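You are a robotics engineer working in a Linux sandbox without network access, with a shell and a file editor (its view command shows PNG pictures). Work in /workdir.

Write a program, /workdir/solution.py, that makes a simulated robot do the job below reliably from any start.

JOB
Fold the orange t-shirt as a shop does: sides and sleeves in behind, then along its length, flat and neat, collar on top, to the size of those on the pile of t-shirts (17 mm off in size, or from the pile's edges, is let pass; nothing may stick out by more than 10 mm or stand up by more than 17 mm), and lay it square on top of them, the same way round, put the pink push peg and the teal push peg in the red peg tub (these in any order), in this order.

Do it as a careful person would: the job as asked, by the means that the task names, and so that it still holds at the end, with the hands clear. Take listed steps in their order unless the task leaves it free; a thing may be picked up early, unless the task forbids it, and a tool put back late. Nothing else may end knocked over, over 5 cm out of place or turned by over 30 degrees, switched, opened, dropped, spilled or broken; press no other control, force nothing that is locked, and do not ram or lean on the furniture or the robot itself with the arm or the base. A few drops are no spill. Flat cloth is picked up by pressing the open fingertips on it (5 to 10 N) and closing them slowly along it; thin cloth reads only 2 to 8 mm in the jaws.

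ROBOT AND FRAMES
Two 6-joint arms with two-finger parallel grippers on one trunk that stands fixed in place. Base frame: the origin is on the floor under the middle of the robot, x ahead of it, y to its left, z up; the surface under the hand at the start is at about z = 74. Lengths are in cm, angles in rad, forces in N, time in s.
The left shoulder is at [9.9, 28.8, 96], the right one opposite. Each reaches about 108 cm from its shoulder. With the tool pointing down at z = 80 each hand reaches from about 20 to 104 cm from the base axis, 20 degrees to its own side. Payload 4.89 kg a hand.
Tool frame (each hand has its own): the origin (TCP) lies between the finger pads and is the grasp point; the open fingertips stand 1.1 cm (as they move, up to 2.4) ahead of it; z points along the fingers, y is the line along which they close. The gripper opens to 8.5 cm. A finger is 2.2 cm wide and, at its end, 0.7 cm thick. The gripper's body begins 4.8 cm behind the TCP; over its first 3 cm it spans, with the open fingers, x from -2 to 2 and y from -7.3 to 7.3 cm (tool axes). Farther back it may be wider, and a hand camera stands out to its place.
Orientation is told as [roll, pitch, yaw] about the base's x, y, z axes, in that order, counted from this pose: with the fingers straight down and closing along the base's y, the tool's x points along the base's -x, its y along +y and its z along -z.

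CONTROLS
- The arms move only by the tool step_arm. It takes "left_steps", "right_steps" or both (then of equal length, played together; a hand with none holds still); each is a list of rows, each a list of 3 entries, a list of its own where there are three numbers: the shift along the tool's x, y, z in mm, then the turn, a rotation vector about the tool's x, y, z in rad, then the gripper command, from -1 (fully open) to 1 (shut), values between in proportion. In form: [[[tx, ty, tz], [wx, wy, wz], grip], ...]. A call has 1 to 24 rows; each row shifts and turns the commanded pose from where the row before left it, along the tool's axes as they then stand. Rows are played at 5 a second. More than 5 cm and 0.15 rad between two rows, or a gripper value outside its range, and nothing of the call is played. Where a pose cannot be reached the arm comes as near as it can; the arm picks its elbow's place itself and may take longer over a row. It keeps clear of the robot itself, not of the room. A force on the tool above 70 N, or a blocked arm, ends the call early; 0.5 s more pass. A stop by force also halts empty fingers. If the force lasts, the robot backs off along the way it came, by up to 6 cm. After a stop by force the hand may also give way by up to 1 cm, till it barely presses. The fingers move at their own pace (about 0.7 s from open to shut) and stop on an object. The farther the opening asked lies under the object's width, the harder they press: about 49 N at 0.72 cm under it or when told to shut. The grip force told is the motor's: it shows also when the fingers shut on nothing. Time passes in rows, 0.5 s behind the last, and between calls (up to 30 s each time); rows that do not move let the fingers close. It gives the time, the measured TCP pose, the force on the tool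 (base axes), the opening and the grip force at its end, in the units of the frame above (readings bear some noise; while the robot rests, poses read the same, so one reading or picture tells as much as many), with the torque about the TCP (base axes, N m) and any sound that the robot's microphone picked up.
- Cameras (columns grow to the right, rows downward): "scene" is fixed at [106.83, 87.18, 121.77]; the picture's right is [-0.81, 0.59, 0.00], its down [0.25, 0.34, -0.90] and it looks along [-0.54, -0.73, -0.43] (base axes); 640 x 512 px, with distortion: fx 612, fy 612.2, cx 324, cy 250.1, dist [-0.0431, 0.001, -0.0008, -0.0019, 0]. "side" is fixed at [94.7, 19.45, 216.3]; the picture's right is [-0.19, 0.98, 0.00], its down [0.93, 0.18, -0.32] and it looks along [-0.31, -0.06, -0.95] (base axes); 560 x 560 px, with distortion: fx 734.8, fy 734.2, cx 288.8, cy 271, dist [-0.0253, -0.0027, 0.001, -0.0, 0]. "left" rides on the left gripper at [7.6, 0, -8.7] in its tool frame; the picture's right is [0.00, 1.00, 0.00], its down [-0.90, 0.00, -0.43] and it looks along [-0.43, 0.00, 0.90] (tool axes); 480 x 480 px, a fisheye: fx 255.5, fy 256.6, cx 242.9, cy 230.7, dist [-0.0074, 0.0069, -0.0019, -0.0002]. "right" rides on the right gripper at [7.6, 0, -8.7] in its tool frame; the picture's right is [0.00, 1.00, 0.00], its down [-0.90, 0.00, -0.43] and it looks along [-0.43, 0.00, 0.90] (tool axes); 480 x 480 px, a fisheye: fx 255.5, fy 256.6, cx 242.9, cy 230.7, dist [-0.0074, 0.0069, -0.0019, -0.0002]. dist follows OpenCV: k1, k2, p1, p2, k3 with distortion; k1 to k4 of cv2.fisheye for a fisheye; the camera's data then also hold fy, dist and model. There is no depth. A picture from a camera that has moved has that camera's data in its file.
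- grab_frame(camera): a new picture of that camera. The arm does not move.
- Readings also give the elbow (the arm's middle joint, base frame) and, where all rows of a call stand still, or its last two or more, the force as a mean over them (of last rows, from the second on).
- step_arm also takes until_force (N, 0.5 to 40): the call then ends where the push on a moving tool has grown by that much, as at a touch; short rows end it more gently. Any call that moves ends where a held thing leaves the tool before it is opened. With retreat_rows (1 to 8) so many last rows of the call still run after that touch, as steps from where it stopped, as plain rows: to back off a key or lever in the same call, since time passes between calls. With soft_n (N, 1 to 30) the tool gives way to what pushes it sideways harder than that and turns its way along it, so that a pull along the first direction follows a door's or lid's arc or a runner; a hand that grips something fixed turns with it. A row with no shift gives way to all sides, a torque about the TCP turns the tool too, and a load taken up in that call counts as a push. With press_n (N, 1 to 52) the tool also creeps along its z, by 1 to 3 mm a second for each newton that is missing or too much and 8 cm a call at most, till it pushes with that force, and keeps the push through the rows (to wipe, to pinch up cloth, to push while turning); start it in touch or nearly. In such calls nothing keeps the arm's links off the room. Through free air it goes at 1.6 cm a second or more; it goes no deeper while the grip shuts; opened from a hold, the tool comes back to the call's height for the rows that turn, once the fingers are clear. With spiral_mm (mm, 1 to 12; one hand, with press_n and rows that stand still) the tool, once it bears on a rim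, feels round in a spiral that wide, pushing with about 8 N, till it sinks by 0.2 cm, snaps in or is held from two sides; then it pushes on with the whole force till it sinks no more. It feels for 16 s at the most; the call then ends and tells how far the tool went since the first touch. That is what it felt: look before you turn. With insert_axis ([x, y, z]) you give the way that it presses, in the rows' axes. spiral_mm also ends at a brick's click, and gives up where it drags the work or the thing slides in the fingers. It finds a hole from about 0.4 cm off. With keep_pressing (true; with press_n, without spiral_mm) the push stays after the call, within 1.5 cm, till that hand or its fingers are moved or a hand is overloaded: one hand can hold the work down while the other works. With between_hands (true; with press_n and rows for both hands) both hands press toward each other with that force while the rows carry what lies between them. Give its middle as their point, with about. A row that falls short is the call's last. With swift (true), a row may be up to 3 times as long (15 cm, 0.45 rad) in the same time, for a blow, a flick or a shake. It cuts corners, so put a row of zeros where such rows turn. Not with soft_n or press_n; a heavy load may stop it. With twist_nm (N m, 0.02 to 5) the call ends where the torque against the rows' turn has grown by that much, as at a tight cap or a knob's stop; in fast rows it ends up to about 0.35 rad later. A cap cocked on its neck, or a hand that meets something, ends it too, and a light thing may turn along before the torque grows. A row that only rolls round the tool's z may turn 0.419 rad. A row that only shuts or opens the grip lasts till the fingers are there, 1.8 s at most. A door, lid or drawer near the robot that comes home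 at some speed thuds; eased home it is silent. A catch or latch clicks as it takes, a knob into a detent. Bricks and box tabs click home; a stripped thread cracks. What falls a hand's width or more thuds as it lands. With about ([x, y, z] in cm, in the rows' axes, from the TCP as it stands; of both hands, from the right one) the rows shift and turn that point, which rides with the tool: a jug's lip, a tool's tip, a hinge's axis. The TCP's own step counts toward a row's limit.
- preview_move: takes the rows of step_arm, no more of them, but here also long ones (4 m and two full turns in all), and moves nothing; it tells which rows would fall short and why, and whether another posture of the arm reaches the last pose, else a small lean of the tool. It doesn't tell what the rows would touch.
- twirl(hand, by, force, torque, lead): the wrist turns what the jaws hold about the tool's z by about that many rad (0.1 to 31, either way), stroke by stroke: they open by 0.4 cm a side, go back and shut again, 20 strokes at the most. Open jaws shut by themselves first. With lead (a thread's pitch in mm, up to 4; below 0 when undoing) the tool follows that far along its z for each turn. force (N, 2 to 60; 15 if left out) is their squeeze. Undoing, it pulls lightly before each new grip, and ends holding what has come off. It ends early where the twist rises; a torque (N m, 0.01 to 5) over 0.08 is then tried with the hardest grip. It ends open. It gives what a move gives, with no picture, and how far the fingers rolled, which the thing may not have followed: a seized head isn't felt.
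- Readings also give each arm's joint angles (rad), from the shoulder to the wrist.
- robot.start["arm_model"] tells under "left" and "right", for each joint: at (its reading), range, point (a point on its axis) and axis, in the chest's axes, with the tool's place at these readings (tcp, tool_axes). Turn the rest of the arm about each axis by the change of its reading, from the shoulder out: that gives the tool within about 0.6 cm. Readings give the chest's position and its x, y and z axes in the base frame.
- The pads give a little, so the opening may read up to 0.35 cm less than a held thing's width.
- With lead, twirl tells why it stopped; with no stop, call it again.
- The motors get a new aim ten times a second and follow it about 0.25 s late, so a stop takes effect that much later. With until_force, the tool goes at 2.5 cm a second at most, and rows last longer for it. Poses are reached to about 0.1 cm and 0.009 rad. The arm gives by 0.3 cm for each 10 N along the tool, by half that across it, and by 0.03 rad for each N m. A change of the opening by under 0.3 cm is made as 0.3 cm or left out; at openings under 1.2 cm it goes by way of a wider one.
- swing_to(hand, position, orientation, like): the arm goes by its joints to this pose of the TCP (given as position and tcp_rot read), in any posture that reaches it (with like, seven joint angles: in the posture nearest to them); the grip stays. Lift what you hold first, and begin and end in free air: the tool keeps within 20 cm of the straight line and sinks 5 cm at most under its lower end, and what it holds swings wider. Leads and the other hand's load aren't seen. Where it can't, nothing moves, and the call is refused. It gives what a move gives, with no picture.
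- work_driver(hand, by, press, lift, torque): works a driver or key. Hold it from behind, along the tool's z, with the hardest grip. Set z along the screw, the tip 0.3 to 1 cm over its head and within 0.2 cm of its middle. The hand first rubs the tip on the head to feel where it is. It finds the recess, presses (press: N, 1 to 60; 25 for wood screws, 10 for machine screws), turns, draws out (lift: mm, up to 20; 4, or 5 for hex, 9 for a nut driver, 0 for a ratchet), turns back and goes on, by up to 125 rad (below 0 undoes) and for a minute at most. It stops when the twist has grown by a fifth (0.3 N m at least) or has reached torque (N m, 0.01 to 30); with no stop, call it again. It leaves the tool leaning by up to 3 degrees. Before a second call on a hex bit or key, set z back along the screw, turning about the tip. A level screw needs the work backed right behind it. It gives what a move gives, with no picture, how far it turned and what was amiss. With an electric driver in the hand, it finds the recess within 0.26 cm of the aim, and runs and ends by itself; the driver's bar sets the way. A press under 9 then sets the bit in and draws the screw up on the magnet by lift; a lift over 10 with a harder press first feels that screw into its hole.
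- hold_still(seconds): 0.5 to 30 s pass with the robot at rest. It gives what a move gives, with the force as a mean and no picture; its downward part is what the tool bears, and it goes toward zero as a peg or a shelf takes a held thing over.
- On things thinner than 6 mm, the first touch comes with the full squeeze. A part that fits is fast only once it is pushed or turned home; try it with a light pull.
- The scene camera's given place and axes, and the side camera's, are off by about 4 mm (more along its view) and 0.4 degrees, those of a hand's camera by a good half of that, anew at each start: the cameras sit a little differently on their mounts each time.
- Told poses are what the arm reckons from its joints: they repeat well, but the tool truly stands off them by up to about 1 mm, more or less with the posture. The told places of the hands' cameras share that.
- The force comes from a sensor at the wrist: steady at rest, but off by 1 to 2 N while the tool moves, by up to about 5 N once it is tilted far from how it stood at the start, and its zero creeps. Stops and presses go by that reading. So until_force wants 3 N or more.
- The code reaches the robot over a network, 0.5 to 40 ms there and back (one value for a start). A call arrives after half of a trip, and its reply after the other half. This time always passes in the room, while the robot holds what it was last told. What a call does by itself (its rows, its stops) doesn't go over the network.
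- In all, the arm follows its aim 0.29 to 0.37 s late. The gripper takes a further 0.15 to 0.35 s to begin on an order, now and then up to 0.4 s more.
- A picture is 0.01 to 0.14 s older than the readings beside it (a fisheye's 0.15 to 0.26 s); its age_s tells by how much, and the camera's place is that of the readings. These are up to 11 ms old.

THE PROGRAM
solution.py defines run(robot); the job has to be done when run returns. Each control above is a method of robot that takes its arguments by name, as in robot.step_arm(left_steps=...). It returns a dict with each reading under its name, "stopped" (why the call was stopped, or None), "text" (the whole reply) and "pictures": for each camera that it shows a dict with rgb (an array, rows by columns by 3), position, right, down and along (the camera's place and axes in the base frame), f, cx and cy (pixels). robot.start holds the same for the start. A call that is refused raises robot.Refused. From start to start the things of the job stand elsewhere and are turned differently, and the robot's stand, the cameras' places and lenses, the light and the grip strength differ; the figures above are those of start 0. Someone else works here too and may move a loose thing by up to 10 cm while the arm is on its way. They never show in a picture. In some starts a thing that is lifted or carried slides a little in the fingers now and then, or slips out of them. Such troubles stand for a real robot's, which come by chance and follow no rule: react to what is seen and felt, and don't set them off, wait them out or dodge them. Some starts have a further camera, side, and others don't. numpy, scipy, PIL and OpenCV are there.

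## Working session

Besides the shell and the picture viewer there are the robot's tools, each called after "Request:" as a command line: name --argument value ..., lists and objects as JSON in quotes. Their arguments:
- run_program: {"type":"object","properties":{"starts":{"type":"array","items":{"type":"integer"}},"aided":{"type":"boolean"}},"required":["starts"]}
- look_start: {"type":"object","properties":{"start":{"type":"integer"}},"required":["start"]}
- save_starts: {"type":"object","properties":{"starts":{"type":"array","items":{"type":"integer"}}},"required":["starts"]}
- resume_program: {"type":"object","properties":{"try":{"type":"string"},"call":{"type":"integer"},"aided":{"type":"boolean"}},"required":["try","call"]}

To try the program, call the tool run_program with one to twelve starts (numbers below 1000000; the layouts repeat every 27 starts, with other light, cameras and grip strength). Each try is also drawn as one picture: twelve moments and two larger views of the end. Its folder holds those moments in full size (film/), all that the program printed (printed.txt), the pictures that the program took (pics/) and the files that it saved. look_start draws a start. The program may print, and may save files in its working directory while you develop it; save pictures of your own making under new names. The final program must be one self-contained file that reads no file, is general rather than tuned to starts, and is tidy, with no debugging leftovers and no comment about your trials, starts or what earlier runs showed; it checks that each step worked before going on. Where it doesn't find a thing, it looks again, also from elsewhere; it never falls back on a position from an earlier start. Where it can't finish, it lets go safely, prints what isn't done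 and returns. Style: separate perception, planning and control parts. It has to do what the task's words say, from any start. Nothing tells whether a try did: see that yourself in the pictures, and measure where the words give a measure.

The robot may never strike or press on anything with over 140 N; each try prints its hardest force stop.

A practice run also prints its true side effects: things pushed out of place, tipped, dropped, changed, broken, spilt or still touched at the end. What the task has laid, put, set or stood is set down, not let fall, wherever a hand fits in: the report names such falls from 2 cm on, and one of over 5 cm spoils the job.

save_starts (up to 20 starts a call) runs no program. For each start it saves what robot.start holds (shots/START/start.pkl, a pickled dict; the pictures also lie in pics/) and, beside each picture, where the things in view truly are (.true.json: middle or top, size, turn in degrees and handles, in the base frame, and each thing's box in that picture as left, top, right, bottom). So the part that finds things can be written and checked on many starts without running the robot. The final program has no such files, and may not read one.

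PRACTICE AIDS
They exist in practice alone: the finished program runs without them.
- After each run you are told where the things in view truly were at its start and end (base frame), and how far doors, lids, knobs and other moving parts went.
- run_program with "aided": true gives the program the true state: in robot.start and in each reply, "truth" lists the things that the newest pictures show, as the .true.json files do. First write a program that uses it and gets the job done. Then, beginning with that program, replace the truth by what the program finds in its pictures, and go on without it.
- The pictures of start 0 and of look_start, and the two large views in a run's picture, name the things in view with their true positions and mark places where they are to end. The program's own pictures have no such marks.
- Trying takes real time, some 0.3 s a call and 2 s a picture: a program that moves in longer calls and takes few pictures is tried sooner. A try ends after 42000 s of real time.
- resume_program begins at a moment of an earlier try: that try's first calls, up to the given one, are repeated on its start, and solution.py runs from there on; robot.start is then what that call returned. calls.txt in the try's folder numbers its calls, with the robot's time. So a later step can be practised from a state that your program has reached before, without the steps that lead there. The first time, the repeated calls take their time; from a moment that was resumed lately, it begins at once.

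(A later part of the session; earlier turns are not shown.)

```bash
cd /workdir; cat src/e_plan.py src/f_arms.py
```

```text
# ================================================================ planning: pile and pegs

SPARE_REACH = 2.5    # what the left hand can do beyond its easy reach
PEG_SQUEEZE = 1.45   # opening asked for on a peg
PEG_ROOM = 2.5       # between a peg and the shirt

Push = namedtuple("Push", "hand keys after swept")


def out_of_reach(pile):
    """By how much the pile is too far for the left hand to help lay the shirt on it with ease."""
    return max(distance("left", pile.frame.at(8.5, 8.2)) - 98.5, distance("left", pile.frame.at(-13.5, 8.2)) - 97.0, 0.0)


def slid(pile, side, length, slip, bend):
    """The pile after a push on one side (0 to 3; 0 is the near one) along an arc that slants and bends to the left."""
    frame = pile.frame
    way = length * heading(frame.yaw + side * np.pi / 2 + slip + bend * length / 2)
    return pile._replace(frame=Frame(frame.o + way, frame.yaw + bend * length))


def push_moves(pile, side, length, slip, bend, boxes):
    """Two open fingertips, leant so as to touch only the lowest shirt, push the pile along an arc."""
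    piles = [slid(pile, side, share * length, slip, bend) for share in (0, 0.33, 0.67, 1)]
    frames = [box.frame.moved(0, 0, side * np.pi / 2) for box in piles]
    track = [frames[0].moved(-2.6), *frames, frames[-1].moved(-2.5)]
    half = (pile.width if side % 2 else pile.length) / 2
    for lean, roll, hand in product((0.45, 0.25, 0.1, 0.0), (0.0, 0.13), HANDS[::-1]):
        back, z = half + 1.1 * np.cos(lean) - 1.3 * np.sin(lean), 0.4 + 1.1 * np.sin(lean) - 1.3 * np.cos(lean) + 4.6 * roll
        roll *= np.sign(frames[0].v @ outward(hand, pile.frame.o))
        offset = np.clip(-half * slip - 80 * bend, -1.5, 1.5) - 10 * roll
        plane = bearing(frames[0].at(-back) - shoulder(hand))
        over_pile = wrap(frames[0].yaw + np.pi - plane)
        yaw = plane + (over_pile if abs(over_pile) < 2.3 else wrap(frames[0].yaw - plane)) - frames[0].yaw
        low = [Pose(frame.at(-back, offset, z), frame.yaw + yaw, lean * frame.u + roll * frame.v, WIDE) for frame in track]
        if any(posture(hand, pose).stretch > STRETCH for pose in low):
            continue
        keys = [{hand: pose} for pose in (reachable(hand, low[0].shifted(12 * UP)), *low, reachable(hand, low[-1].shifted(12 * UP)))]
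        if not fault(interpolate({OTHER[hand]: resting(OTHER[hand]), **keys[0]}, keys[1:]), boxes, 1.0):
            trail = [frame.at(-back - 2, offset + v)[:2] for frame in track for v in (6, -6)]
            return Push(hand, keys, piles[-1], hull(np.vstack([*(box.outline() for box in piles), trail])))
    return None


def plan_push(pile, miss, edge, boxes):
    """The push that does most to bring miss(pile) to zero, or None if none helps."""
    options, before = [], miss(pile)
    for side, slip, bend in product(range(4), (-0.28, -0.14, 0, 0.14, 0.28), (-0.012, 0, 0.012)):
        for length in np.arange(1.5, 33):
            after = slid(pile, side, length, slip, bend)
            if miss(after) > before or edge.local(after.outline())[:, 0].min() < 1 or room(after.outline(), boxes) < 1.2:
                break
            options.append((miss(after) + length * (0.15 + 0.1 * abs(slip) + 5 * abs(bend)), side, length, slip, bend))
    for cost, *arc in sorted(options)[:200]:
        push = cost < before and push_moves(pile, *arc, boxes)
        if push:
            return push
    return None


def plan_fetch(pile, edge, boxes):
    """Up to three pushes that bring the pile into both hands' reach, or None."""
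    pushes = []
    while out_of_reach(pile) > SPARE_REACH:
        push = len(pushes) < 3 and plan_push(pile, out_of_reach, edge, boxes)
        if not push:
            return None
        pushes.append(push)
        pile = push.after
    return pushes


def peg_grip(hand, peg, boxes, width=4.4):
    """A pose that has the peg between its open fingers, or None."""
    plane = bearing(peg.frame.o - shoulder(hand))
    yaw = plane + wrap(peg.frame.yaw - plane, np.pi)
    for along, turn, opening, lean in product((0, 2.2, -2.2), (0, -np.sign(yaw - plane) * np.pi), (width, 3.2), (0, 0.2, -0.2)):
        pose = Pose(peg.frame.at(along, 0, 0.35 + abs(lean)), yaw + turn, lean * peg.frame.v, opening)
        try:
            keys = [{hand: reachable(hand, pose.shifted(z * UP))} for z in (12, 0)]
        except Trouble:
            return None
        path = interpolate({OTHER[hand]: resting(OTHER[hand]), **keys[0]}, keys[1:], 2)
        if abs(pose.yaw - keys[1][hand].yaw) < 0.01 and np.linalg.norm(keys[1][hand].tilt) < 0.3 and not fault(path, boxes, 0.8):
            return keys[1][hand]
    return None


def holding_at(hand, grip, peg, goal):
    """The pose that holds the peg at the goal as the grip holds it where it lies."""
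    plane = bearing(goal.frame.o - shoulder(hand))
    turn = plane + wrap(grip.yaw + goal.frame.yaw - peg.frame.yaw - plane, np.pi) - grip.yaw
    spin = turned(UP, turn)
    return Pose(goal.frame.o + spin @ (grip.tip - peg.frame.o), grip.yaw + turn, spin @ grip.tilt, PEG_SQUEEZE)


def free_spot(peg, hand, tub, edge, boxes, keep_out):
    """A clear place where this hand can lay a peg, if possible one from which it can be taken to the tub."""
    taker = nearer_hand(tub.frame.o)
    spots = [peg._replace(frame=edge.moved(u, v)) for u in np.arange(8, 50, 3) for v in np.arange(-66, 67, 3)]
    spots = [spot for spot in spots if 40 < distance(hand, spot.frame.o) < 88]
    detour = 20 if len(keep_out) > 1 else 200
    spots.sort(key=lambda spot: np.linalg.norm(spot.frame.o - peg.frame.o) + detour * (distance(taker, spot.frame.o) > 86))
    for margin, spot in product((4.5, 3.0), spots):
        if (room(spot.outline(), boxes) > 2 * margin - 2.5 and all(room(area, [spot]) > margin for area in keep_out)
                and peg_grip(hand, spot, boxes)):
            return spot
    raise Trouble("there is no free place to lay a peg")


def tub_place(peg, tub, others):
    """Where a peg goes in the tub: lengthwise beside the middle, as far as may be from those in it."""
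    places = [peg._replace(frame=tub.frame.moved(0, 0, turn).moved(0, v)) for turn in (0, np.pi / 2) for v in (1.9, -1.9)]
    return max(places, key=lambda place: min(room(place.outline(), others), 1.0))


# ================================================================ planning: the whole

def effort(hand, point):
    """Grows with the lean that a hand needs to get to a point."""
    return max(0.0, distance(hand, point) + 0.009 * (point[2] - TABLE) ** 2 - 90) ** 2


def packet_box(frame):
    """The room that the packet takes, from the frame of the turned shirt."""
    return Box(frame.moved(30), 24, 20, 4)


def flip_options(shirt, edge, things):
    """Places to lay the shirt on its face, collar toward the robot, and which hand takes which end; easiest first."""
    options = []
    for collar_hand, side, y in product(HANDS, (1, -1), shirt.o[1] + np.arange(-21, 22, 1.5)):
        hem_hand, target = OTHER[collar_hand], edge.moved(PAR['A'].get('on', ON_TABLE), y, np.pi)
        outline = target.world(half_folded(side))
        cost = (effort(collar_hand, shirt.at(SHOULDER_GRIP, side * FOLD)) + 0.05 * (y - 5) ** 2
                + effort(hem_hand, target.at(HEM_GRIP, -side * (FOLD + 2)))
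                + 0.5 * effort(hem_hand, target.at(HEM_GRIP, side * 17, 25))
                + 1.5 * (effort("left", target.at(2.3, -7)) + effort("right", target.at(2.3, 7))))
        free = room(outline, [things["tub"], things["pile"]])
        cost += 8 * max(0, 5 - free) ** 2 + sum(25 for name in PEGS if room(outline, [things[name]]) < PEG_ROOM)
        if free > 1.5:
            options.append((cost, Flip(collar_hand, side, target)))
    return [flip for _, flip in sorted(options, key=lambda option: option[0])]


def plan_flip(shirt, edge, things):
    """The easiest way to turn the shirt over after which all the other steps can be done too."""
    boxes, fetches = [things["tub"], things["pile"]], {}
    for margin, flip in product((2.0, 1.0), flip_options(shirt, edge, things)):
        target, side = flip.target, flip.side
        inner, outer = HALF_SHIRT[2:4] * (1, side)
        lying = HalfFolded(target, side, 16.3, target.moved(*(inner + outer) / 2, bearing(side * (outer - inner))))
        if not (workable(boxes, flip_moves, shirt, flip, margin=margin) and plan_flap(lying, boxes, [margin])
                and workable(boxes, halving_moves, Strip(target, np.poly1d([0.0, 0.0]), np.poly1d([2 * FOLD])), edge)):
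            continue
        if target.o[1] not in fetches:
            fetches[target.o[1]] = plan_fetch(things["pile"], edge, [things["tub"], packet_box(target)])
        if fetches[target.o[1]] is not None:
            WHY.append('margin %.0f' % margin)  #D
            return flip
        WHY.append('fetch')  #D
    raise Trouble("there is no room within reach to turn the shirt over")


# ================================================================ control: the arms

CLOTH = 0.04         # the least that shut jaws read with cloth between them
ALL_LAYERS = 0.41    # the least that they read with the whole packet between them


def grip_command(width):
    return float(np.clip(1 - 2 * width / WIDE, -1, 1))


def row(before, after):
    """The step_arm row that leads from one pose to the next."""
    old, new = before.axes(), after.axes()
    shift = after.tip - before.tip - TIP * (new - old)[:, 2]
    return [(10 * old.T @ shift).tolist(), Rotation.from_matrix(old.T @ new).as_rotvec().tolist(), grip_command(after.width)]


class Arms:
    """Moves the hands through poses and reads them back."""

    def __init__(self, robot):
        self.robot = robot
        self.reading = robot.start
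        self.aim = {hand: resting(hand) for hand in HANDS}
        self.loads = {}          # hand -> the opening under which its load is gone

    def pose(self, hand):
        axes = Rotation.from_euler("xyz", self.reading[hand + "_tcp_rot"]).as_matrix() @ np.diag([-1.0, 1, -1])
        return Pose.from_axes(self.reading[hand + "_position"] + TIP * axes[:, 2], axes, self.aim[hand].width, self.aim[hand].yaw)

    def poses(self):
        return {hand: self.pose(hand) for hand in HANDS}

    def opening(self, hand):
        return self.reading[hand + "_grip_width"]

    def empty_hands(self):
        return [hand for hand, least in self.loads.items() if self.opening(hand) < least]

    def pictures(self, hands=HANDS):
        return [Picture(grab(self, hand)) for hand in hands]  #D
        return [Picture(self.robot.grab_frame(camera=hand)["pictures"][hand]) for hand in hands]

    def call(self, rows, **options):
        try:
            self.reading = self.robot.step_arm(**{hand + "_steps": steps for hand, steps in rows.items()}, **options)
        except self.robot.Refused as refusal:
            raise Trouble(f"a move was refused ({refusal})") from None
        say(self)  #D
        return self.reading["stopped"]

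    def miss(self, poses):
        """How far the hands are from these poses; a turn counts with the way of a point 8 cm off."""
        return max(np.linalg.norm(pose.tip - poses[hand].tip) + 8 * np.linalg.norm(pose.axes() - poses[hand].axes(), 2)
                   for hand, pose in self.poses().items())

    def move(self, keys, step=4.6, **options):
        """Plays poses (hand -> Pose) one after another. Returns whether an until_force touch ended it."""
        hands = [hand for hand in HANDS if any(hand in key for key in keys)]
        path, stalls = interpolate(self.poses(), keys, step), 0
        problem = fault(path[2:], margin=-1.0)
        if problem:
            raise Trouble(problem)
        while len(path) > 1:
            part = path[:25]
            stopped = self.call({hand: [row(a[hand], b[hand]) for a, b in zip(part, part[1:])] for hand in hands}, **options)
            self.aim = part[-1]
            if self.empty_hands() or (self.loads and "held thing left" in (stopped or "")):
                self.loads = {}
                raise Lost("something slipped out of a hand")
            if stopped and "until_force" in options:
                return True
            done = len(part) - 1
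            if stopped or self.miss(part[-1]) > 1.5:
                log('SHORT', '%.1f' % self.miss(part[-1]), len(part) - 1, [l for l in self.reading['text'].splitlines() if not l.startswith(('left_','right_','chest'))])  #D
                done, stalls = min(range(done), key=lambda index: self.miss(part[index])), stalls + 1
                self.aim = part[done]
                if stalls > 6 or "force" in (stopped or "") or self.miss(part[done]) > 6:
                    raise Trouble(f"the arms did not get through a move ({stopped or 'they fell short'})")
            path = interpolate(self.poses(), path[done + 1:], 1.5 * step)
        return False

    def travel(self, goal):
        """Takes empty hands to poses in free air: together if they can, else one after the other."""
        now = self.poses()
        up = {hand: reachable(hand, pose.shifted((TABLE + 13 - pose.tip[2]) * UP)) for hand, pose in now.items() if pose.tip[2] < TABLE + 10.5}
        single = [{hand: pose} for hand, pose in goal.items()]
        aside = [{hand: resting(hand)._replace(yaw=0.5 * (now[hand].yaw + goal.get(hand, now[hand]).yaw) * keep)} for keep in (1, 0) for hand in HANDS]
        for first, then in product([[], *([key] for key in aside), aside[2:], aside[:1:-1]], ([goal], single, single[::-1])):
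            keys = [key for key in (up, *first, *then) if key]
            if not fault(interpolate(now, keys)[2:], margin=0.5):
                return self.move(keys + keys[-1:]) if keys else False
        raise Trouble("there is no free way for the arms")

    def press(self, hands, force, rows=4):
        self.call({hand: [[[0, 0, 0], [0, 0, 0], grip_command(self.aim[hand].width)]] * rows for hand in hands}, press_n=force)

    def pinch(self, hands, slide, force):
        """Presses the open fingertips on cloth and closes them slowly along it, while the hands move by slide."""
        start = self.aim[hands[0]].width
        self.press(hands, force)
        widths = [*np.arange(start, 1.3, -0.31), 0.0, 0.0, 0.0]
        rows = {}
        for hand in hands:
            shift = 10 * self.pose(hand).axes().T @ slide / start
            rows[hand] = [[(shift * (before - width) + (0.6 * (-1) ** index, 0, 0)).tolist(), [0, 0, 0], grip_command(width)]
                          for index, (before, width) in enumerate(zip(widths, widths[1:]))]
            self.aim = {**self.aim, hand: self.aim[hand].opened(0.0)}
        self.call(rows, press_n=force)

    def lift(self, keys, step):
        """Carries cloth through poses with both hands. If it escapes, goes back to where it began and returns False."""
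        keys = [self.poses(), *keys]
        self.loads = dict.fromkeys(HANDS, CLOTH)
        try:
            self.move(keys[1:2], step)
            self.move(keys[2:], step)
        except Lost:
            self.move(keys[min(range(len(keys)), key=lambda index: self.miss(keys[index]))::-1], step)
            return False
        self.loads = {}
        return True

    def let_go(self, hands=HANDS):
        """Opens the jaws where they are and lifts the hands off."""
        self.loads = {}
        self.move([{hand: self.pose(hand).shifted(0.1 * UP).opened(max(self.aim[hand].width, 3.0)) for hand in hands}] * 3)
        self.travel({})

    def set_down(self):
        """Lowers whatever the hands hold until it touches, and lets go of it."""
        self.loads = {}
        shut = {hand: pose for hand, pose in self.poses().items() if pose.width < 2}
        if shut:
            sink = min(pose.tip[2] for pose in shut.values()) - TABLE - 0.3
            self.move([{hand: pose.shifted(-sink * UP) for hand, pose in shut.items()}], 2.0, until_force=5)
        self.let_go()
```

```bash
cd /workdir; cat src/g_job.py src/x_dev.py
```

```text
# ================================================================ control: the job

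# Pairs of places for the left and the right camera from which the table is searched.
LOOKOUTS = [((60, 32), (62, -38)), ((76, 14), (76, -20)), ((50, 52), (50, -56)), ((78, 46), (78, -52)), ((44, 16), (44, -16))]


class Job:
    """The steps of the job, each checked before the next one."""

    def __init__(self, robot):
        self.arms = Arms(robot)
        self.edge = None
        self.things = {}
        self.cloth = []          # outlines of the table's parts that the shirt takes or will take
        self.home = None         # where the pile stood before it was pushed
        self.kinds = dict(KINDS)
        self.doubted = {}        # where things were last missed

    def boxes(self, *left_out):
        return [box for name, box in self.things.items() if name not in left_out]

    # ------------------------------------------------------------ looking

    def look(self, points, height=26.0):
        """Pictures from above these points (hand -> place)."""
        poses = {hand: vantage(hand, point, height) for hand, point in points.items()}
        self.arms.travel(fitted(poses) if len(poses) == 2 else poses)
        pictures = self.arms.pictures(points)
        for name, last in self.things.items():
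            with suppress(Trouble):
                box = self.find(pictures, name)
                if displacement(box, last) > 3:
                    self.things[name] = box
                    log('noticed', name, box.frame.o)  #D
        return pictures

    def find(self, pictures, name):
        box = find_box(pictures, self.edge, name, self.kinds[name])
        if name in self.things and box.width > 0.75 * box.length:
            last = self.things[name].frame.yaw
            return box._replace(frame=Frame(box.frame.o, last + wrap(box.frame.yaw - last, np.pi / 2)))
        return box

    def search(self, finder):
        """What a finder makes of pictures of the table, taken from more and more places until it succeeds."""
        pictures = []
        for points in LOOKOUTS:
            pictures += self.look(dict(zip(HANDS, points)), 32)
            try:
                return finder(pictures)
            except Trouble as trouble:
                problem = trouble
                log('search', trouble)  #D
        raise problem

    def survey(self):
        """Finds the table's edge, all loose things and the shirt."""
        def finder(pictures):
            self.edge = table_edge(pictures)
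            self.things = {name: find_box(pictures, self.edge, name, kind) for name, kind in KINDS.items()}
            return find_shirt(cloth_outline(pictures, self.edge, 0.3))
        return self.search(finder)

    def locate(self, name):
        """Looks closely at a thing where it was last seen, and for it if it is no longer there."""
        for _ in range(3):
            place = self.things[name].frame.o
            try:
                box = self.find(self.look({nearer_hand(place): place}, 22 + 1.5 * self.kinds[name].top), name)
            except Trouble:
                box = self.search(partial(self.find, name=name))
            self.things[name] = box
            log('located', name, box.frame.o[:2].round(2), round(np.degrees(box.frame.yaw), 1), truth_of(name))  #D
            if np.linalg.norm(box.frame.o - place) < 5:
                break
        return box

    def has_moved(self, name, hand):
        """Whether this hand's camera misses a thing where it was found, unless it has been found there twice."""
        box, doubted = self.things[name], self.doubted.get(name)
        if shows(self.arms.pictures([hand])[0], self.edge, self.kinds[name], box) or (doubted and displacement(box, doubted) < 1.5):
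            return False
        log('moved', name)  #D
        self.doubted[name] = box
        return True

    def measure_shirt(self, guess, height, measure):
        """Measures the shirt's outline with both cameras; if that fails, also from other places."""
        ends = sorted((guess.at(12), guess.at(33)), key=lambda point: point[0])
        far = min(HANDS, key=lambda hand: self.arms.pose(OTHER[hand]).tip[0])
        for back, apart, above in ((6, 9, 26), (2, 15, 32)):
            points = {hand: end + (-back, SIDE[hand] * apart, 0) for hand, end in zip((OTHER[far], far), ends)}
            try:
                return measure(cloth_outline(self.look(points, above), self.edge, height))
            except Trouble as trouble:
                problem = trouble
                log('measure', trouble)  #D
        raise problem

    # ------------------------------------------------------------ the shirt

    def take_cloth(self, fold):
        """Pinches the cloth with both hands; a hand that gets none tries again farther in."""
        arms, hands = self.arms, HANDS
        arms.move([fold.grip])
        for attempt in (1, 2, 3):
            arms.pinch(hands, fold.slide * fold.inward, 5.5 + 1.5 * attempt)
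            hands = [hand for hand in hands if arms.opening(hand) < CLOTH]
            if not hands:
                return
            again = {hand: fold.grip[hand].shifted(0.6 * attempt * fold.inward) for hand in hands}
            arms.move([{hand: arms.pose(hand).shifted(2 * UP) for hand in hands},
                       {hand: pose.shifted(2 * UP) for hand, pose in again.items()}, again])
        raise Trouble("the cloth could not be pinched")

    def fold_over(self, fold, step, tag):
        """Plays a fold from above its grip; returns False if the cloth escaped and was laid back."""
        self.take_cloth(fold)
        show(self, tag + '1', 'left', 'right')  #D
        if not self.arms.lift(fold.lift, 1.5 * step):
            self.arms.let_go()
            return False
        show(self, tag + '2', *ALL)  #D
        self.arms.move(fold.lay, step)
        show(self, tag + '3', *ALL)  #D
        if tag == 'B':  #D
            self.arms.move(fold.release[:4], 3.0); show(self, 'B5', 'left', 'right'); self.arms.move(fold.release[4:], 3.0); show(self, 'B6', *ALL); return True  #D
        self.arms.move(fold.release, 3.0)
        return True

    def turn_over(self):
        """Lays the shirt on its face with one side folded in; returns how it was laid."""
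        shirt = self.survey()
        for _ in range(4):
            shirt = self.measure_shirt(shirt, 0.3, find_shirt)
            outline = shirt.world(SHIRT)
            flip = plan_flip(shirt, self.edge, self.things)
            planned(self, shirt, flip)  #D
            self.cloth = [hull(outline), hull(flip.target.world(half_folded(flip.side)))]
            self.clear(self.cloth[1], PEG_ROOM)
            fold = flip_moves(shirt, flip)
            self.arms.travel(displaced(fold.grip, 11 * UP))
            if not follows(cloth_outline(self.arms.pictures(), self.edge, 0.3), outline):
                shirt = self.survey()
            elif self.fold_over(fold, 2.4, 'A'):
                self.cloth = self.cloth[1:]
                return flip
        raise Trouble("the shirt could not be turned over")

    def turn_in(self, flip):
        """Folds the second side in; returns the shirt's frame."""
        for _ in range(3):
            shirt = self.measure_shirt(flip.target, 0.4, lambda points: measure_half_folded(points, flip.target, flip.side))
            measured(self, 'A4', shirt)  #D
            fold = plan_flap(shirt, self.boxes(), (1.5, 0.5, -0.9))
            if not fold:
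                raise Trouble("the shirt's open side cannot be reached")
            self.arms.travel(displaced(fold.grip, 11 * UP))
            if self.fold_over(fold, 2.0, 'B'):
                return shirt.frame
        raise Trouble("the second side could not be folded in")

    def halve(self, guess):
        """Lays the hem on the collar; returns the frame of the fold."""
        for _ in range(3):
            strip = self.measure_shirt(guess, 0.5, lambda points: measure_strip(points, guess, 35))
            measured(self, 'B4', strip)  #D
            fold = halving_moves(strip, self.edge)
            self.arms.travel(displaced(fold.grip, 11 * UP))
            if self.fold_over(fold, 2.2, 'C'):
                return strip.frame.moved(19.5)
        raise Trouble("the shirt could not be folded along its length")

    def measure_packet(self, guess):
        for hand, height in product(sorted(HANDS, key=lambda hand: distance(hand, guess.o)), (24, 32)):
            pictures = self.look({hand: guess.at(12)}, height)
            try:
                return measure_strip(cloth_outline(pictures, self.edge, 1.2, True), guess, 15), table_edge(pictures)
            except Trouble as trouble:
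                problem = trouble
                log('measure', trouble)  #D
        raise problem

    def take_packet(self, guess):
        """Takes the folded shirt at the table's edge and lets it hang; returns the scoop and the pile."""
        arms = self.arms
        for attempt, least in enumerate((ALL_LAYERS, ALL_LAYERS, CLOTH, CLOTH)):
            pile = self.locate("pile")
            packet, edge = self.measure_packet(guess)
            measured(self, 'C4', packet, edge)  #D
            scoop = scoop_moves(packet, edge, 0.6 * attempt)
            arms.travel(displaced(scoop.approach[0], 11 * UP))
            arms.move(scoop.approach, 3.0)
            show(self, 'T0', *ALL)  #D
            arms.move(scoop.close, 1.0)
            show(self, 'T1', *ALL); log('measured T1', attempt, [arms.opening(h) for h in HANDS])  #D
            if min(map(arms.opening, HANDS)) >= least and arms.lift(scoop.lift, 3.2):
                return scoop, pile
            arms.move([*scoop.close[2::-1], *scoop.approach[::-1]], 1.5)
        raise Trouble("the folded shirt could not be taken up")

    def lay_on_pile(self, scoop, pile):
        """Lays the hanging shirt on the pile; returns the pile."""
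        arms = self.arms
        arms.loads = dict.fromkeys(HANDS, CLOTH)
        arms.move(laying_moves(scoop, pile).bring, 3.2)
        self.aim_frame = pile_top(pile)  #D
        show(self, 'T2', *ALL)  #D
        with suppress(Trouble):
            seen = self.find(arms.pictures(), "pile")
            log('measured T2', displacement(seen, pile))  #D
            if displacement(seen, pile) > 2.5:
                pile = self.things["pile"] = seen
        laying = laying_moves(scoop, pile)
        arms.move(laying.bring, 3.2)
        arms.loads = {}
        arms.move(laying.lay, 2.2)
        show(self, 'T3', *ALL)  #D
        arms.move(laying.release, 3.0)
        self.cloth, self.kinds["pile"] = [], TOPPED_PILE
        return pile

    def smooth(self, top):
        """Presses the shirt flat at its fold, strokes toward the collar and presses there: at the sides, then in the middle."""
        arms = self.arms
        for moves in smoothing_moves(top):
            arms.travel({"left": resting("left"), **moves[0][0]})
            for keys in moves[:-1]:
                arms.move(keys, 3.0)
                arms.press(list(keys[-1]), PAR['N'].get('pat', 10.0), 5)
            arms.move(moves[-1])

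    def inspect(self, top, tag):
        """Measures the shirt on the pile."""
        self.arms.travel({"left": resting("left")})
        for u in (0, -6, -12):
            pictures = self.look({"right": top.at(u)}, 32)
            try:
                laid_dev(self, top, tag, pictures)  #D
                return measure_laid(cloth_outline(pictures, self.edge, 7.3, True), top)
            except Trouble as trouble:
                problem = trouble
        raise problem

    def neaten(self, top):
        """Smooths the shirt on the pile and slides it until it lies square on it."""
        if PAR['N'].get('look', 1): self.inspect(top, 'T4')  #D
        self.smooth(top)
        for smoothed in (1, 2):
            laid, lengths = self.inspect(top, 'N%d' % smoothed)
            if min(lengths) > 20.3 or smoothed == 2:
                break
            self.smooth(top)
        for n in range(3):
            if np.linalg.norm(top.local(laid.o)) + 11 * abs(wrap(top.yaw - laid.yaw)) < PAR['N'].get('tol', 0.9):
                return
            keys = squaring_moves(laid, top)
            self.arms.travel(keys[0])
            self.arms.move(keys[1:2], 3.0)
            self.arms.move(keys[2:3], 0.5)
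            self.arms.move(keys[3:], 3.0)
            laid, lengths = self.inspect(top, 'S%d' % (n + 1))

    # ------------------------------------------------------------ the pile

    def slide_pile(self, miss, enough, fixed):
        """Pushes the pile until miss(pile) is small enough; returns whether it is."""
        for _ in range(6):
            pile = self.locate("pile")
            if miss(pile) <= enough:
                return True
            push = plan_push(pile, miss, self.edge, [self.things["tub"], *fixed])
            if not push:
                break
            self.clear(push.swept, 1.5, push.after._replace(length=pile.length + 16, width=pile.width + 16).outline())
            self.arms.travel(push.keys[0])
            if not self.has_moved("pile", push.hand):
                self.home = self.home or pile
                self.arms.move(push.keys[1:2], 3.0)
                self.arms.move(push.keys[2:], 1.8)
                self.things["pile"] = push.after
        return False

    def fetch_pile(self, packet):
        self.cloth = [hull(packet.outline())]
        self.slide_pile(out_of_reach, SPARE_REACH, [packet])
        self.clear(self.things["pile"].outline(), 2.0)

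    def return_pile(self):
        if self.home and not self.slide_pile(lambda pile: displacement(pile, self.home), 3.0, []):
            print("Not done: the pile is not back in its place.")
        self.home = None

    # ------------------------------------------------------------ the pegs

    def take_peg(self, name, hand):
        """Grips a peg across its middle; returns the grip."""
        arms = self.arms
        arms.travel({OTHER[hand]: resting(OTHER[hand])})
        for _ in range(5):
            grip = peg_grip(hand, self.things[name], self.boxes(name))
            if not grip:
                return None
            arms.travel({hand: reachable(hand, grip.shifted(11 * UP))})
            if not (self.has_moved(name, hand) or arms.move([{hand: grip.shifted(3 * UP)}, {hand: grip}], until_force=8)):
                arms.move([{hand: grip.opened(PEG_SQUEEZE)}] * 4)
                if arms.opening(hand) > PEG_SQUEEZE + 0.15:
                    arms.loads[hand] = PEG_SQUEEZE + 0.15
                    return grip
                arms.let_go([hand])
            self.locate(name)
        raise Trouble(f"the {name} could not be gripped")

    def carry(self, name, hand, pose):
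        """Takes a held peg to above a pose, no higher than it must."""
        now = self.arms.pose(hand)
        way = hull([point[:2] + 5 * heading(yaw)[:2] for point in (now.tip, pose.tip) for yaw in np.arange(8) * np.pi / 4])
        tops = [box.top for box in self.boxes(name) if room(way, [box]) < 4]
        tops += [4.0 for area in self.cloth if cv2.intersectConvexConvex(way, area)[0] > 0]
        level = TABLE + 2.6 + max(tops, default=0.0)
        self.arms.move([{hand: reachable(hand, end.shifted((level - end.tip[2]) * UP))} for end in (now, pose)], 3.0)

    def move_peg(self, name, hand, goal, in_tub=False):
        """Sets a peg down at the goal, or back where it was if the tub is no longer there."""
        arms = self.arms
        grip, peg = self.take_peg(name, hand), self.things[name]
        if not grip:
            return
        down = holding_at(hand, grip, peg, goal)
        try:
            self.carry(name, hand, down)
            if (in_tub and self.has_moved("tub", hand)) or not self.lower(hand, down):
                goal, down = peg, grip.opened(PEG_SQUEEZE)
                self.carry(name, hand, down)
                self.lower(hand, down)
            self.things[name] = goal
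        except Lost:
            self.things[name] = peg._replace(frame=Frame(arms.pose(hand).tip, peg.frame.yaw))
        arms.let_go([hand])

    def lower(self, hand, pose):
        """Lowers a held peg until it touches; returns whether that was about as low as the pose."""
        self.arms.move([{hand: reachable(hand, pose.shifted(-0.8 * UP))}], 1.5, until_force=4)
        return self.arms.pose(hand).tip[2] < pose.tip[2] + 2.8

    def shift_peg(self, name, keep_out):
        """Lays a peg in a free place, from where it can be taken to the tub if there is such a place."""
        peg = self.locate(name)
        hand = nearer_hand(peg.frame.o)
        self.move_peg(name, hand, free_spot(peg, hand, self.things["tub"], self.edge, self.boxes(name), keep_out))
        self.locate(name)

    def clear(self, area, margin, *keep_out):
        """Takes the pegs out of an area, to places outside some others too."""
        for name in PEGS:
            for attempt in range(4):
                if room(area, [self.things[name]]) >= margin:
                    break
                if attempt == 3:
                    raise Trouble(f"the {name} is in the way")
                self.shift_peg(name, [area, *keep_out, *self.cloth])

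    def put_in_tub(self, name):
        for _ in range(7):
            tub = self.locate("tub")
            hand = nearer_hand(tub.frame.o)
            if shows(self.arms.pictures([hand])[0], self.edge, KINDS[name], tub):
                return
            peg = self.locate(name)
            if peg_grip(hand, peg, self.boxes(name)):
                self.move_peg(name, hand, tub_place(peg, tub, self.boxes(name, "tub")), in_tub=True)
            else:
                self.shift_peg(name, [])
        raise Trouble(f"the {name} does not get into the tub")

    # ------------------------------------------------------------ the whole

    def do_shirt(self):
        crease = self.halve(self.turn_in(self.turn_over()))
        self.fetch_pile(packet_box(crease.moved(-19.5)))
        self.neaten(pile_top(self.lay_on_pile(*self.take_packet(crease))))
        self.return_pile()

    def withdraw(self):
        self.arms.travel({hand: resting(hand) for hand in HANDS})


def attempt(step):
    """Runs a step; returns what went wrong, or None."""
    try:
        step()
    except Trouble as trouble:
        log('TROUBLE', trouble); import traceback; log(traceback.format_exc())  #D
        return str(trouble)
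    return None


def run(robot):
    job = Job(robot)
    setup(job)  #D
    steps = [("folding the shirt onto the pile", job.do_shirt)]
    steps += [(f"putting the {name} in the tub", partial(job.put_in_tub, name)) for name in PEGS]
    steps = dev_steps(job, steps)  #D
    for index, (_, step) in enumerate(steps):
        problem = attempt(step)
        if problem:
            print(f"Stopped because {problem}. Not done: {'; '.join(title for title, _ in steps[index:])}.")
            attempt(job.arms.set_down)
            attempt(job.return_pile)
            break
    problem = attempt(job.withdraw)
    if problem:
        print(f"The hands are not back at rest: {problem}.")

import json,time,collections
T0=time.time(); FAKE=False; PAR=collections.defaultdict(dict); ALL=('left','right','scene','side'); SEEN={}; COUNT=collections.Counter()
np.set_printoptions(precision=2,suppress=True)
def log(*a):
    with open('log.txt','a') as f: print(*a,file=f)
def say(s):
    l=s.reading
    log('t=%.1f'%l['clock'],l['stopped'] or '',*['| %s %s %s F%s w%.2f g%.0f'%(h[0],l[h+'_position'],l[h+'_tcp_rot'],l[h+'_force'],l[h+'_grip_width'],l[h+'_finger_force']) for h in('left','right')])
def note(r):
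    tr=r.get('truth') or []
    for t in (tr['things'] if isinstance(tr,dict) else tr):
        if 'centre' in t: SEEN[t['name']]=t
    return tr
LAST={}
def grab(arms,c):
    r=arms.robot.grab_frame(camera=c); LAST[c]=(r['pictures'][c],note(r)); return r['pictures'][c]
def keep(job,tag,c):
    p,tr=LAST[c]; F=job.aim_frame
    if not FAKE: cv2.imwrite(f'x_{tag}_{c}.png',p['rgb'][...,::-1]); json.dump({**{k:(x.tolist() if hasattr(x,'tolist') else x) for k,x in p.items() if k!='rgb'},'truth':tr,'frame':[*F.o,F.yaw]},open(f'x_{tag}_{c}.json','w'))
def state(job,tag):
    F=job.aim_frame; t=SEEN.get('orange t-shirt'); L=lambda q:[*np.round(F.local(q),1).tolist(),round(float(q[2]-F.o[2]),1)]
    if t and not FAKE: log('#',tag,'T%d'%(time.time()-T0),'own',[L(q) for q in t['own_corners']],'cor',[L(q) for q in t['corners']],'neck',L(t['neck']),'mid',L(t['centre']),'top %.1f'%(t['top_z']-F.o[2]),t['lies_open'])
def show(job,tag,*cams):
    if FAKE: return
    for c in cams:
        if c in job.arms.robot.start['pictures']: grab(job.arms,c); keep(job,tag,c)
    state(job,tag)
NAMES={'pile':'folded blue t-shirt','tub':'red peg tub','pink peg':'pink push peg','teal peg':'teal push peg'}
def truth_of(name):
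    t=SEEN.get(NAMES[name]); return t and (t['centre'],t['yaw']+90*(name=='pile'))
def planned(job,shirt,flip):
    job.aim_frame=flip.target; log('plan',flip.collar_hand,flip.side,flip.target.o,'edge',job.edge.o[0].round(2),round(job.edge.yaw,3),'shirt',shirt.o,round(shirt.yaw,3))
def measured(job,tag,m,edge=None):
    F=job.aim_frame; log('measured',tag,F.local(m.frame.o),'%.1f'%np.degrees(wrap(m.frame.yaw-F.yaw)),*(('hem %.1f'%m.hem,'cuff',m.frame.local(m.cuff.o),'%.0f'%np.degrees(wrap(m.cuff.yaw-m.frame.yaw))) if tag=='A4' else ('w',m.width([0,10,20,40]),'skew %.2f'%m.end(7))),edge and ('edge',edge.at(0,m.frame.o[1])[0].round(2),round(edge.yaw,3)))
    for c in HANDS: keep(job,tag,c)
    show(job,tag,'scene','side')
def laid_dev(job,top,tag,P):
    F=job.aim_frame=top; keep(job,tag,'right'); state(job,tag); pts=cloth_outline(P,job.edge,7.3,True); m,L=measure_laid(pts,top); w=measure_strip(pts[np.all(abs(top.local(pts))<(16,14),axis=1)],top.moved(-11.2),18).width
    t=truth_of('pile'); log('measured',tag,F.local(m.o),'%.1f'%np.degrees(wrap(m.yaw-F.yaw)),'len',np.array(L),'w',w([0,10,20]),'pile',t and (F.local(t[0]),round(t[1]-np.degrees(F.yaw),1)))
    show(job,tag,'scene')
def setup(job):
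    r=job.arms.robot; note(r.start); job.aim_frame=Frame((0,0),0); key=tuple(r.start['left_position'][:2])
    if key in KEY: PAR.update(VAR[KEY.index(key)][1])
    log(dict(PAR))
def dev_steps(job,steps):
    return DEV(job,steps) if 'DEV' in globals() else steps
```

```bash
cd /workdir; ls; ls runs 2>/dev/null | tail -5; cat dev/lg.py; cat dev/tv.py; cat dev/sc.py; cat dev/fake3.py
```

```text
__pycache__
dev
pics
runs
shots
solution.py
src
start0
view
019_start38
019_start39
019_start44
019_start48
019_start49
import sys,glob,re
# lg.py run tags(comma; also M=measured,X=trouble/short,V=variant) [starts]
run=sys.argv[1]; tags=sys.argv[2].split(',')
dirs=[f'/workdir/runs/{run}_start{s}' for s in sys.argv[3:]] or sorted(glob.glob(f'/workdir/runs/{run}_*'),key=lambda d:int(d.split('start')[1]))
def c(s): return re.sub(r'\s+',' ',s.replace('], [','|').replace(', ',' ').replace('[[','').replace(']]','').replace("'",'').replace('np.float64',''))
for d in dirs:
    print('==',d.split('start')[1],end=' ')
    L=open(d+'/log.txt').read().splitlines()
    print(c(L[0]) if 'V' in tags else '',*[c(l)[:40] for l in L if l.startswith('plan') and 'V' in tags])
    for l in L:
        if l.startswith('# ') and l.split()[1] in tags: print('  ',re.sub(r' T\d+ ',' ',c(l[2:]),count=1))
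        if l.startswith('measured') and ('M' in tags or 'M'+l.split()[1] in tags): print('  ',c(l[9:]))
        if 'X' in tags and l.startswith(('TROUBLE','SHORT','measure ','search','moved','noticed')): print('  ',c(l)[:210])
import sys,glob,numpy as np,cv2,json
sys.path.insert(0,'/workdir/dev'); from geo import *
# tv.py run cols half u0 z TAG_cam[,TAG_cam..] [starts]  : top views in the frame saved with the picture
run=sys.argv[1]; cols=int(sys.argv[2]); half,u0,z=map(float,sys.argv[3:6]); S=1560//cols; res=half*2/S; ims=[]
dirs=[f'/workdir/runs/{run}_start{s}' for s in sys.argv[7:]] or sorted(glob.glob(f'/workdir/runs/{run}_*'),key=lambda d:int(d.split('start')[1]))
for d in dirs:
  for n in sys.argv[6].split(','):
    try: cam=load(f'{d}/x_{n}.png')
    except Exception: ims.append(np.zeros((S,S,3),'u1')); continue
    x,y,z0,yaw=cam['frame']; c=(x+u0*np.cos(yaw),y+u0*np.sin(yaw))
    t=grid(topview(cam,c,yaw,half,z0+z,res),res); cv2.putText(t,d.split('start')[1]+' '+n,(3,14),0,.5,(0,0,255),1); ims.append(t[:S,:S])
while len(ims)%cols: ims.append(ims[0]*0)
cv2.imwrite('/workdir/view/a.jpg',np.vstack([np.hstack(ims[i:i+cols]) for i in range(0,len(ims),cols)])[...,::-1],[1,88])
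import sys,glob; sys.path.insert(0,'/workdir/dev'); from geo import *; import numpy as np,cv2,json
ims=[]
for s in sys.argv[3:]:
  for tag in sys.argv[2].split(','):
    try: c=load(f'/workdir/runs/{sys.argv[1]}_start{s}/x_{tag}_scene.png')
    except Exception: ims.append(np.zeros((260,390,3),'u1')); continue
    x,y,z,yaw=c['frame']; P=np.array([x,y,z])-c['position']; d=P@c['along']; px=c['cx']+c['f']*(P@c['right'])/d; py=c['cy']+c['f']*(P@c['down'])/d; k=390/(34*c['f']/d)
    M=np.array([[k,0,195-k*px],[0,k,130-k*py]]); im=cv2.warpAffine(np.ascontiguousarray(c['rgb']),M,(390,260),flags=cv2.INTER_CUBIC); cv2.putText(im,s+' '+tag,(3,14),0,.5,(0,0,255),1); ims.append(im)
while len(ims)%4: ims.append(ims[0]*0)
cv2.imwrite('/workdir/view/a.jpg',np.vstack([np.hstack(ims[i:i+4]) for i in range(0,len(ims),4)])[...,::-1],[1,90])
"""toy stand-in: kinematics, flat-shaded pictures, pushed pile, pegs; fake3.py [-m] [layouts]"""
import sys,pickle,os,numpy as np,importlib.util,time,cv2
sys.path.insert(0,'/workdir/dev'); from layouts import layout; from reach1 import pile_of,EDGE
from scipy.spatial.transform import Rotation as Rot
sp=importlib.util.spec_from_file_location('sol','/workdir/solution.py'); m=importlib.util.module_from_spec(sp); sp.loader.exec_module(m)
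m.FAKE=True; Frame,Box=m.Frame,m.Box; R0=np.diag([-1.,1,-1]); MOVE='-m' in sys.argv
COL={'pile':(50,90,200),'tub':(200,30,30),'pink peg':(230,130,190),'teal peg':(30,170,170),'shirt':(230,120,40)}
class Fake:
    class Refused(Exception): pass
    def __init__(s,i):
        s.start=pickle.load(open(f'/workdir/shots/{i}/start.pkl','rb')); L=layout(i%27); L.update(layout(i)); j=i%27; c,y,_=pile_of(j)
        if j==14: c=[79.7,-42]
        s.T={'pile':Box(Frame(c,np.radians(y)),22.9,18.9,6.2)}; s.edge=EDGE[j]; s.rng=np.random.default_rng(i)
        for n in ('tub','pink peg','teal peg'):
            t=L.get(m.NAMES[n]) or {14:dict(centre=(80,45),yaw=-90),16:dict(centre=(80,45),yaw=-120)}[j]; k=m.KINDS[n]; s.T[n]=Box(Frame(t['centre'],np.radians(t['yaw'])),k.length,k.width,k.top)
        c=np.array(L['orange t-shirt']['own_corners']); s.cloth=Frame((c[0]+c[1])/2,m.bearing(c[0]-c[1])-np.pi/2).world(m.SHIRT); s.stage=0; s.shut=False
        s.cur=dict(s.start); s.t=0; s.P={h:[np.array(s.cur[h+'_position']),Rot.from_euler('xyz',s.cur[h+'_tcp_rot']).as_matrix()@R0,8.5] for h in m.HANDS}
        s.held={}; s.anchor={}; s.home=dict(s.T); s.bad=set(); s.n=0; s.pics=0; s.shuffle=s.rng.integers(3,75) if MOVE else -1; s.slip=MOVE; s.tcloth=0
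        s.rays=m.pixel_rays({**s.start['pictures']['left'],'right':(1,0,0),'down':(0,1,0),'along':(0,0,1)})
    def pose(s,h):
        p,R,w=s.P[h]; return m.Pose.from_axes(p+2.4*R[:,2],R,w,0)
    def physics(s):
        Q={h:s.pose(h) for h in m.HANDS}; f=m.fault([Q],margin=-.3)
        if f: s.bad.add(f[:18]+'@%d'%s.stage)
        shut=all(q.width<.1 for q in Q.values())
        if s.shut and not shut:
            s.stage+=1; fl=s.flip; G=fl.target; R=lambda a,b:np.array([(a,9.3),(b,9.3),(b,-9.3),(a,-9.3)])
            s.cloth=[G.world(m.half_folded(fl.side)),G.world(R(0,43)),G.world(R(19.5,43)),None][min(s.stage,4)-1]
        s.shut=shut
        for h,q in Q.items():
            R=s.P[h][1]
            for n in m.PEGS:
                b=s.T[n]; l=b.frame.local(q.tip)
                if h not in s.held and q.width<1.9 and abs(l[0])<4 and abs(l[1])<1.2 and q.tip[2]<75.7 and not shut: s.held[h]=(n,R.T@(b.frame.o-q.tip),R.T@b.frame.u)
            if h in s.held:
                n,o,u=s.held[h]; o=q.tip+R@o; drop=s.slip and o[2]>76 and s.rng.random()<.05; s.T[n]=s.T[n]._replace(frame=Frame(o,m.bearing(R@u),o[2]))
                if q.width>2.1 or drop:
                    if o[2]>75.2: s.bad.add('slipped' if drop else 'fall %.1f'%(o[2]-74)); s.slip=False
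                    del s.held[h]; s.T[n]=s.T[n]._replace(frame=Frame(o,m.bearing(R@u)))
            for n,b in s.T.items():
                inside=n=='tub' and b.distance(q.tip[None,:2])[0]==0
                if n!='pile' and not inside and m.hand_room(q,[b])<-.2 and not(n in m.PEGS and b.distance(q.tip[None,:2])[0]<.3): s.bad.add('hit '+n+'@%d'%s.stage)
            for _ in range(8):
              for k in (1,-1):
                ahead=R[:,0]*np.sign(R[:2,0]@(s.T['pile'].frame.o-q.tip)[:2])
                p=q.tip-m.shortening(q.width)*R[:,2]+k*(q.width/2+.35)*R[:,1]+1.1*ahead; b=s.T['pile']; F=b.frame; l=F.local(p); pen=np.array([11.45,9.45])-abs(l)
                if p[2]>80 or pen.min()<-.05: s.anchor.pop((h,k),0); continue
                if p[2]>76.3: s.bad.add('pile high')
                a=pen.argmin()
                if (h,k) not in s.anchor: e=l.copy(); e[a]+=np.sign(l[a])*pen[a]; s.anchor[h,k]=e
                r=s.anchor[h,k]; rp=np.array([-r[1],r[0]])/9; f=np.linalg.solve(np.eye(2)+np.outer(rp,rp),l-r)
                if f[a]*r[a]>=0: s.anchor.pop((h,k)); continue
                f[1-a]=np.clip(f[1-a],-abs(f[a]),abs(f[a])); s.T['pile']=b._replace(frame=F.moved(*f,rp@f/9))
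        for n in m.PEGS:
            if m.room(s.T['pile'].outline(),[s.T[n]])==0 and s.T[n].frame.o[2]<80: s.bad.add('pile hits '+n)
    def step_arm(s,until_force=None,press_n=None,**kw):
        n=len(kw.get('left_steps') or kw['right_steps']); assert 0<n<=24; stopped=None; s.n+=1
        if s.n==s.shuffle:
            k=s.rng.choice(['tub','pink peg','teal peg','pile']); b=s.T[k]
            for _ in range(30):
                c=b._replace(frame=Frame(b.frame.o+s.rng.uniform(5,10)*m.heading(s.rng.uniform(0,7)),b.frame.yaw))
                if k not in [x[0] for x in s.held.values()] and m.room(c.outline(),[x for j,x in s.T.items() if j!=k])>2 and c.outline()[:,0].min()>s.edge+1 and (s.cloth is None or m.room(s.cloth,[c])>2): s.T[k]=s.home[k]=c; s.bad.add(f'(moved {k} @{s.stage})'); break
        for i in range(n):
            for h in m.HANDS:
                if h+'_steps' in kw: t,w,g=kw[h+'_steps'][i]; assert np.linalg.norm(t)<=50 and np.linalg.norm(w)<=.15 and abs(g)<=1,(t,w)
            sub=4 if min(s.P[h][0][2] for h in m.HANDS)<82 else 1; old={h:list(v) for h,v in s.P.items()}
            for j in range(1,sub+1):
                for h in m.HANDS:
                    if h+'_steps' in kw:
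                        t,w,g=kw[h+'_steps'][i]; p,R,_=old[h]; s.P[h]=[p+R@t/10*j/sub,R@Rot.from_rotvec(np.array(w)*j/sub).as_matrix(),(1-g)*4.25]
                s.physics()
                if until_force and any(s.T[x[0]].frame.o[2]<74+.3*(s.T['tub'].distance(s.T[x[0]].frame.o[None,:2])[0]==0) for x in s.held.values()): stopped='touch'; break
            if stopped: break
        s.t+=.5+.2*n; s.cur=dict(s.cur,clock=s.t,stopped=stopped,text='')
        for h,(p,R,w) in s.P.items():
            s.cur[h+'_position']=p.round(2).tolist(); s.cur[h+'_tcp_rot']=Rot.from_matrix(R@R0).as_euler('xyz').round(3).tolist(); s.cur[h+'_grip_width']=1.9 if h in s.held else .5 if s.shut else w
        return s.cur
    def grab_frame(s,camera):
        p,R,_=s.P[camera]; s.pics+=1; c=dict(s.start['pictures'][camera],position=p+R@(7.6,0,-8.7),right=R[:,1],down=R@(-.9036,0,-.4285),along=R@(-.4285,0,.9036))
        A=np.array([c['right'],c['down'],c['along']]); d=s.rays@A; sl=d[...,:2]/np.maximum(-d[...,2:],1e-3); g=lambda z:c['position'][:2]+sl*(c['position'][2]-74-z)
        im=np.zeros((480,480,3),'u1'); im[:]=(120,70,90); im[g(0)[...,0]>s.edge]=200
        def draw(P,z,col):
            q=(np.c_[m.along_outline(P,.7),np.full(len(m.along_outline(P,.7)),74+z)]-c['position'])@A.T; r=np.hypot(q[:,0],q[:,1]); th=np.arctan2(r,q[:,2]); th=th*np.polyval([*c['dist'][::-1],1],th**2)
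            cv2.fillPoly(im,[np.int32((q[:,:2]/r[:,None]*th[:,None]*(c['f'],c['fy'])+(c['cx'],c['cy']))*16)],col,shift=4)
        if s.cloth is not None: draw(s.cloth,[.3,.4,.5,1.2][s.stage],COL['shirt'])
        for n in ('pile','tub',*m.PEGS):
            b=s.T[n]
            for z in np.linspace(4.1*(n=='pile'),b.top,5): draw(b.outline(),z+b.frame.o[2]-74,COL[n])
        if s.cloth is None:
            for z in (6.3,7.2,8.2): draw(s.T['pile'].outline(),z,COL['shirt'])
        return {'pictures':{camera:dict(c,rgb=im)}}
os.makedirs('/tmp/fk',exist_ok=True); os.chdir('/tmp/fk'); open('log.txt','w')
for i in [int(a) for a in sys.argv[1:] if a[0]!='-'] or range(27):
    f=Fake(i); m.planned=lambda job,shirt,flip:setattr(f,'flip',flip); t0=time.time(); m.log('=====',i); m.PAR.clear(); m.run(f)
    print(i,'t%.0f calls %d pics %d'%(f.t,f.n,f.pics),'stage',f.stage,'pile %.1f'%m.displacement(f.T['pile'],f.home['pile']),'pegs',[np.round(f.T['tub'].frame.local(f.T[n].frame.o),1).tolist() for n in m.PEGS],sorted(f.bad),'%.0fs'%(time.time()-t0),flush=True)
```

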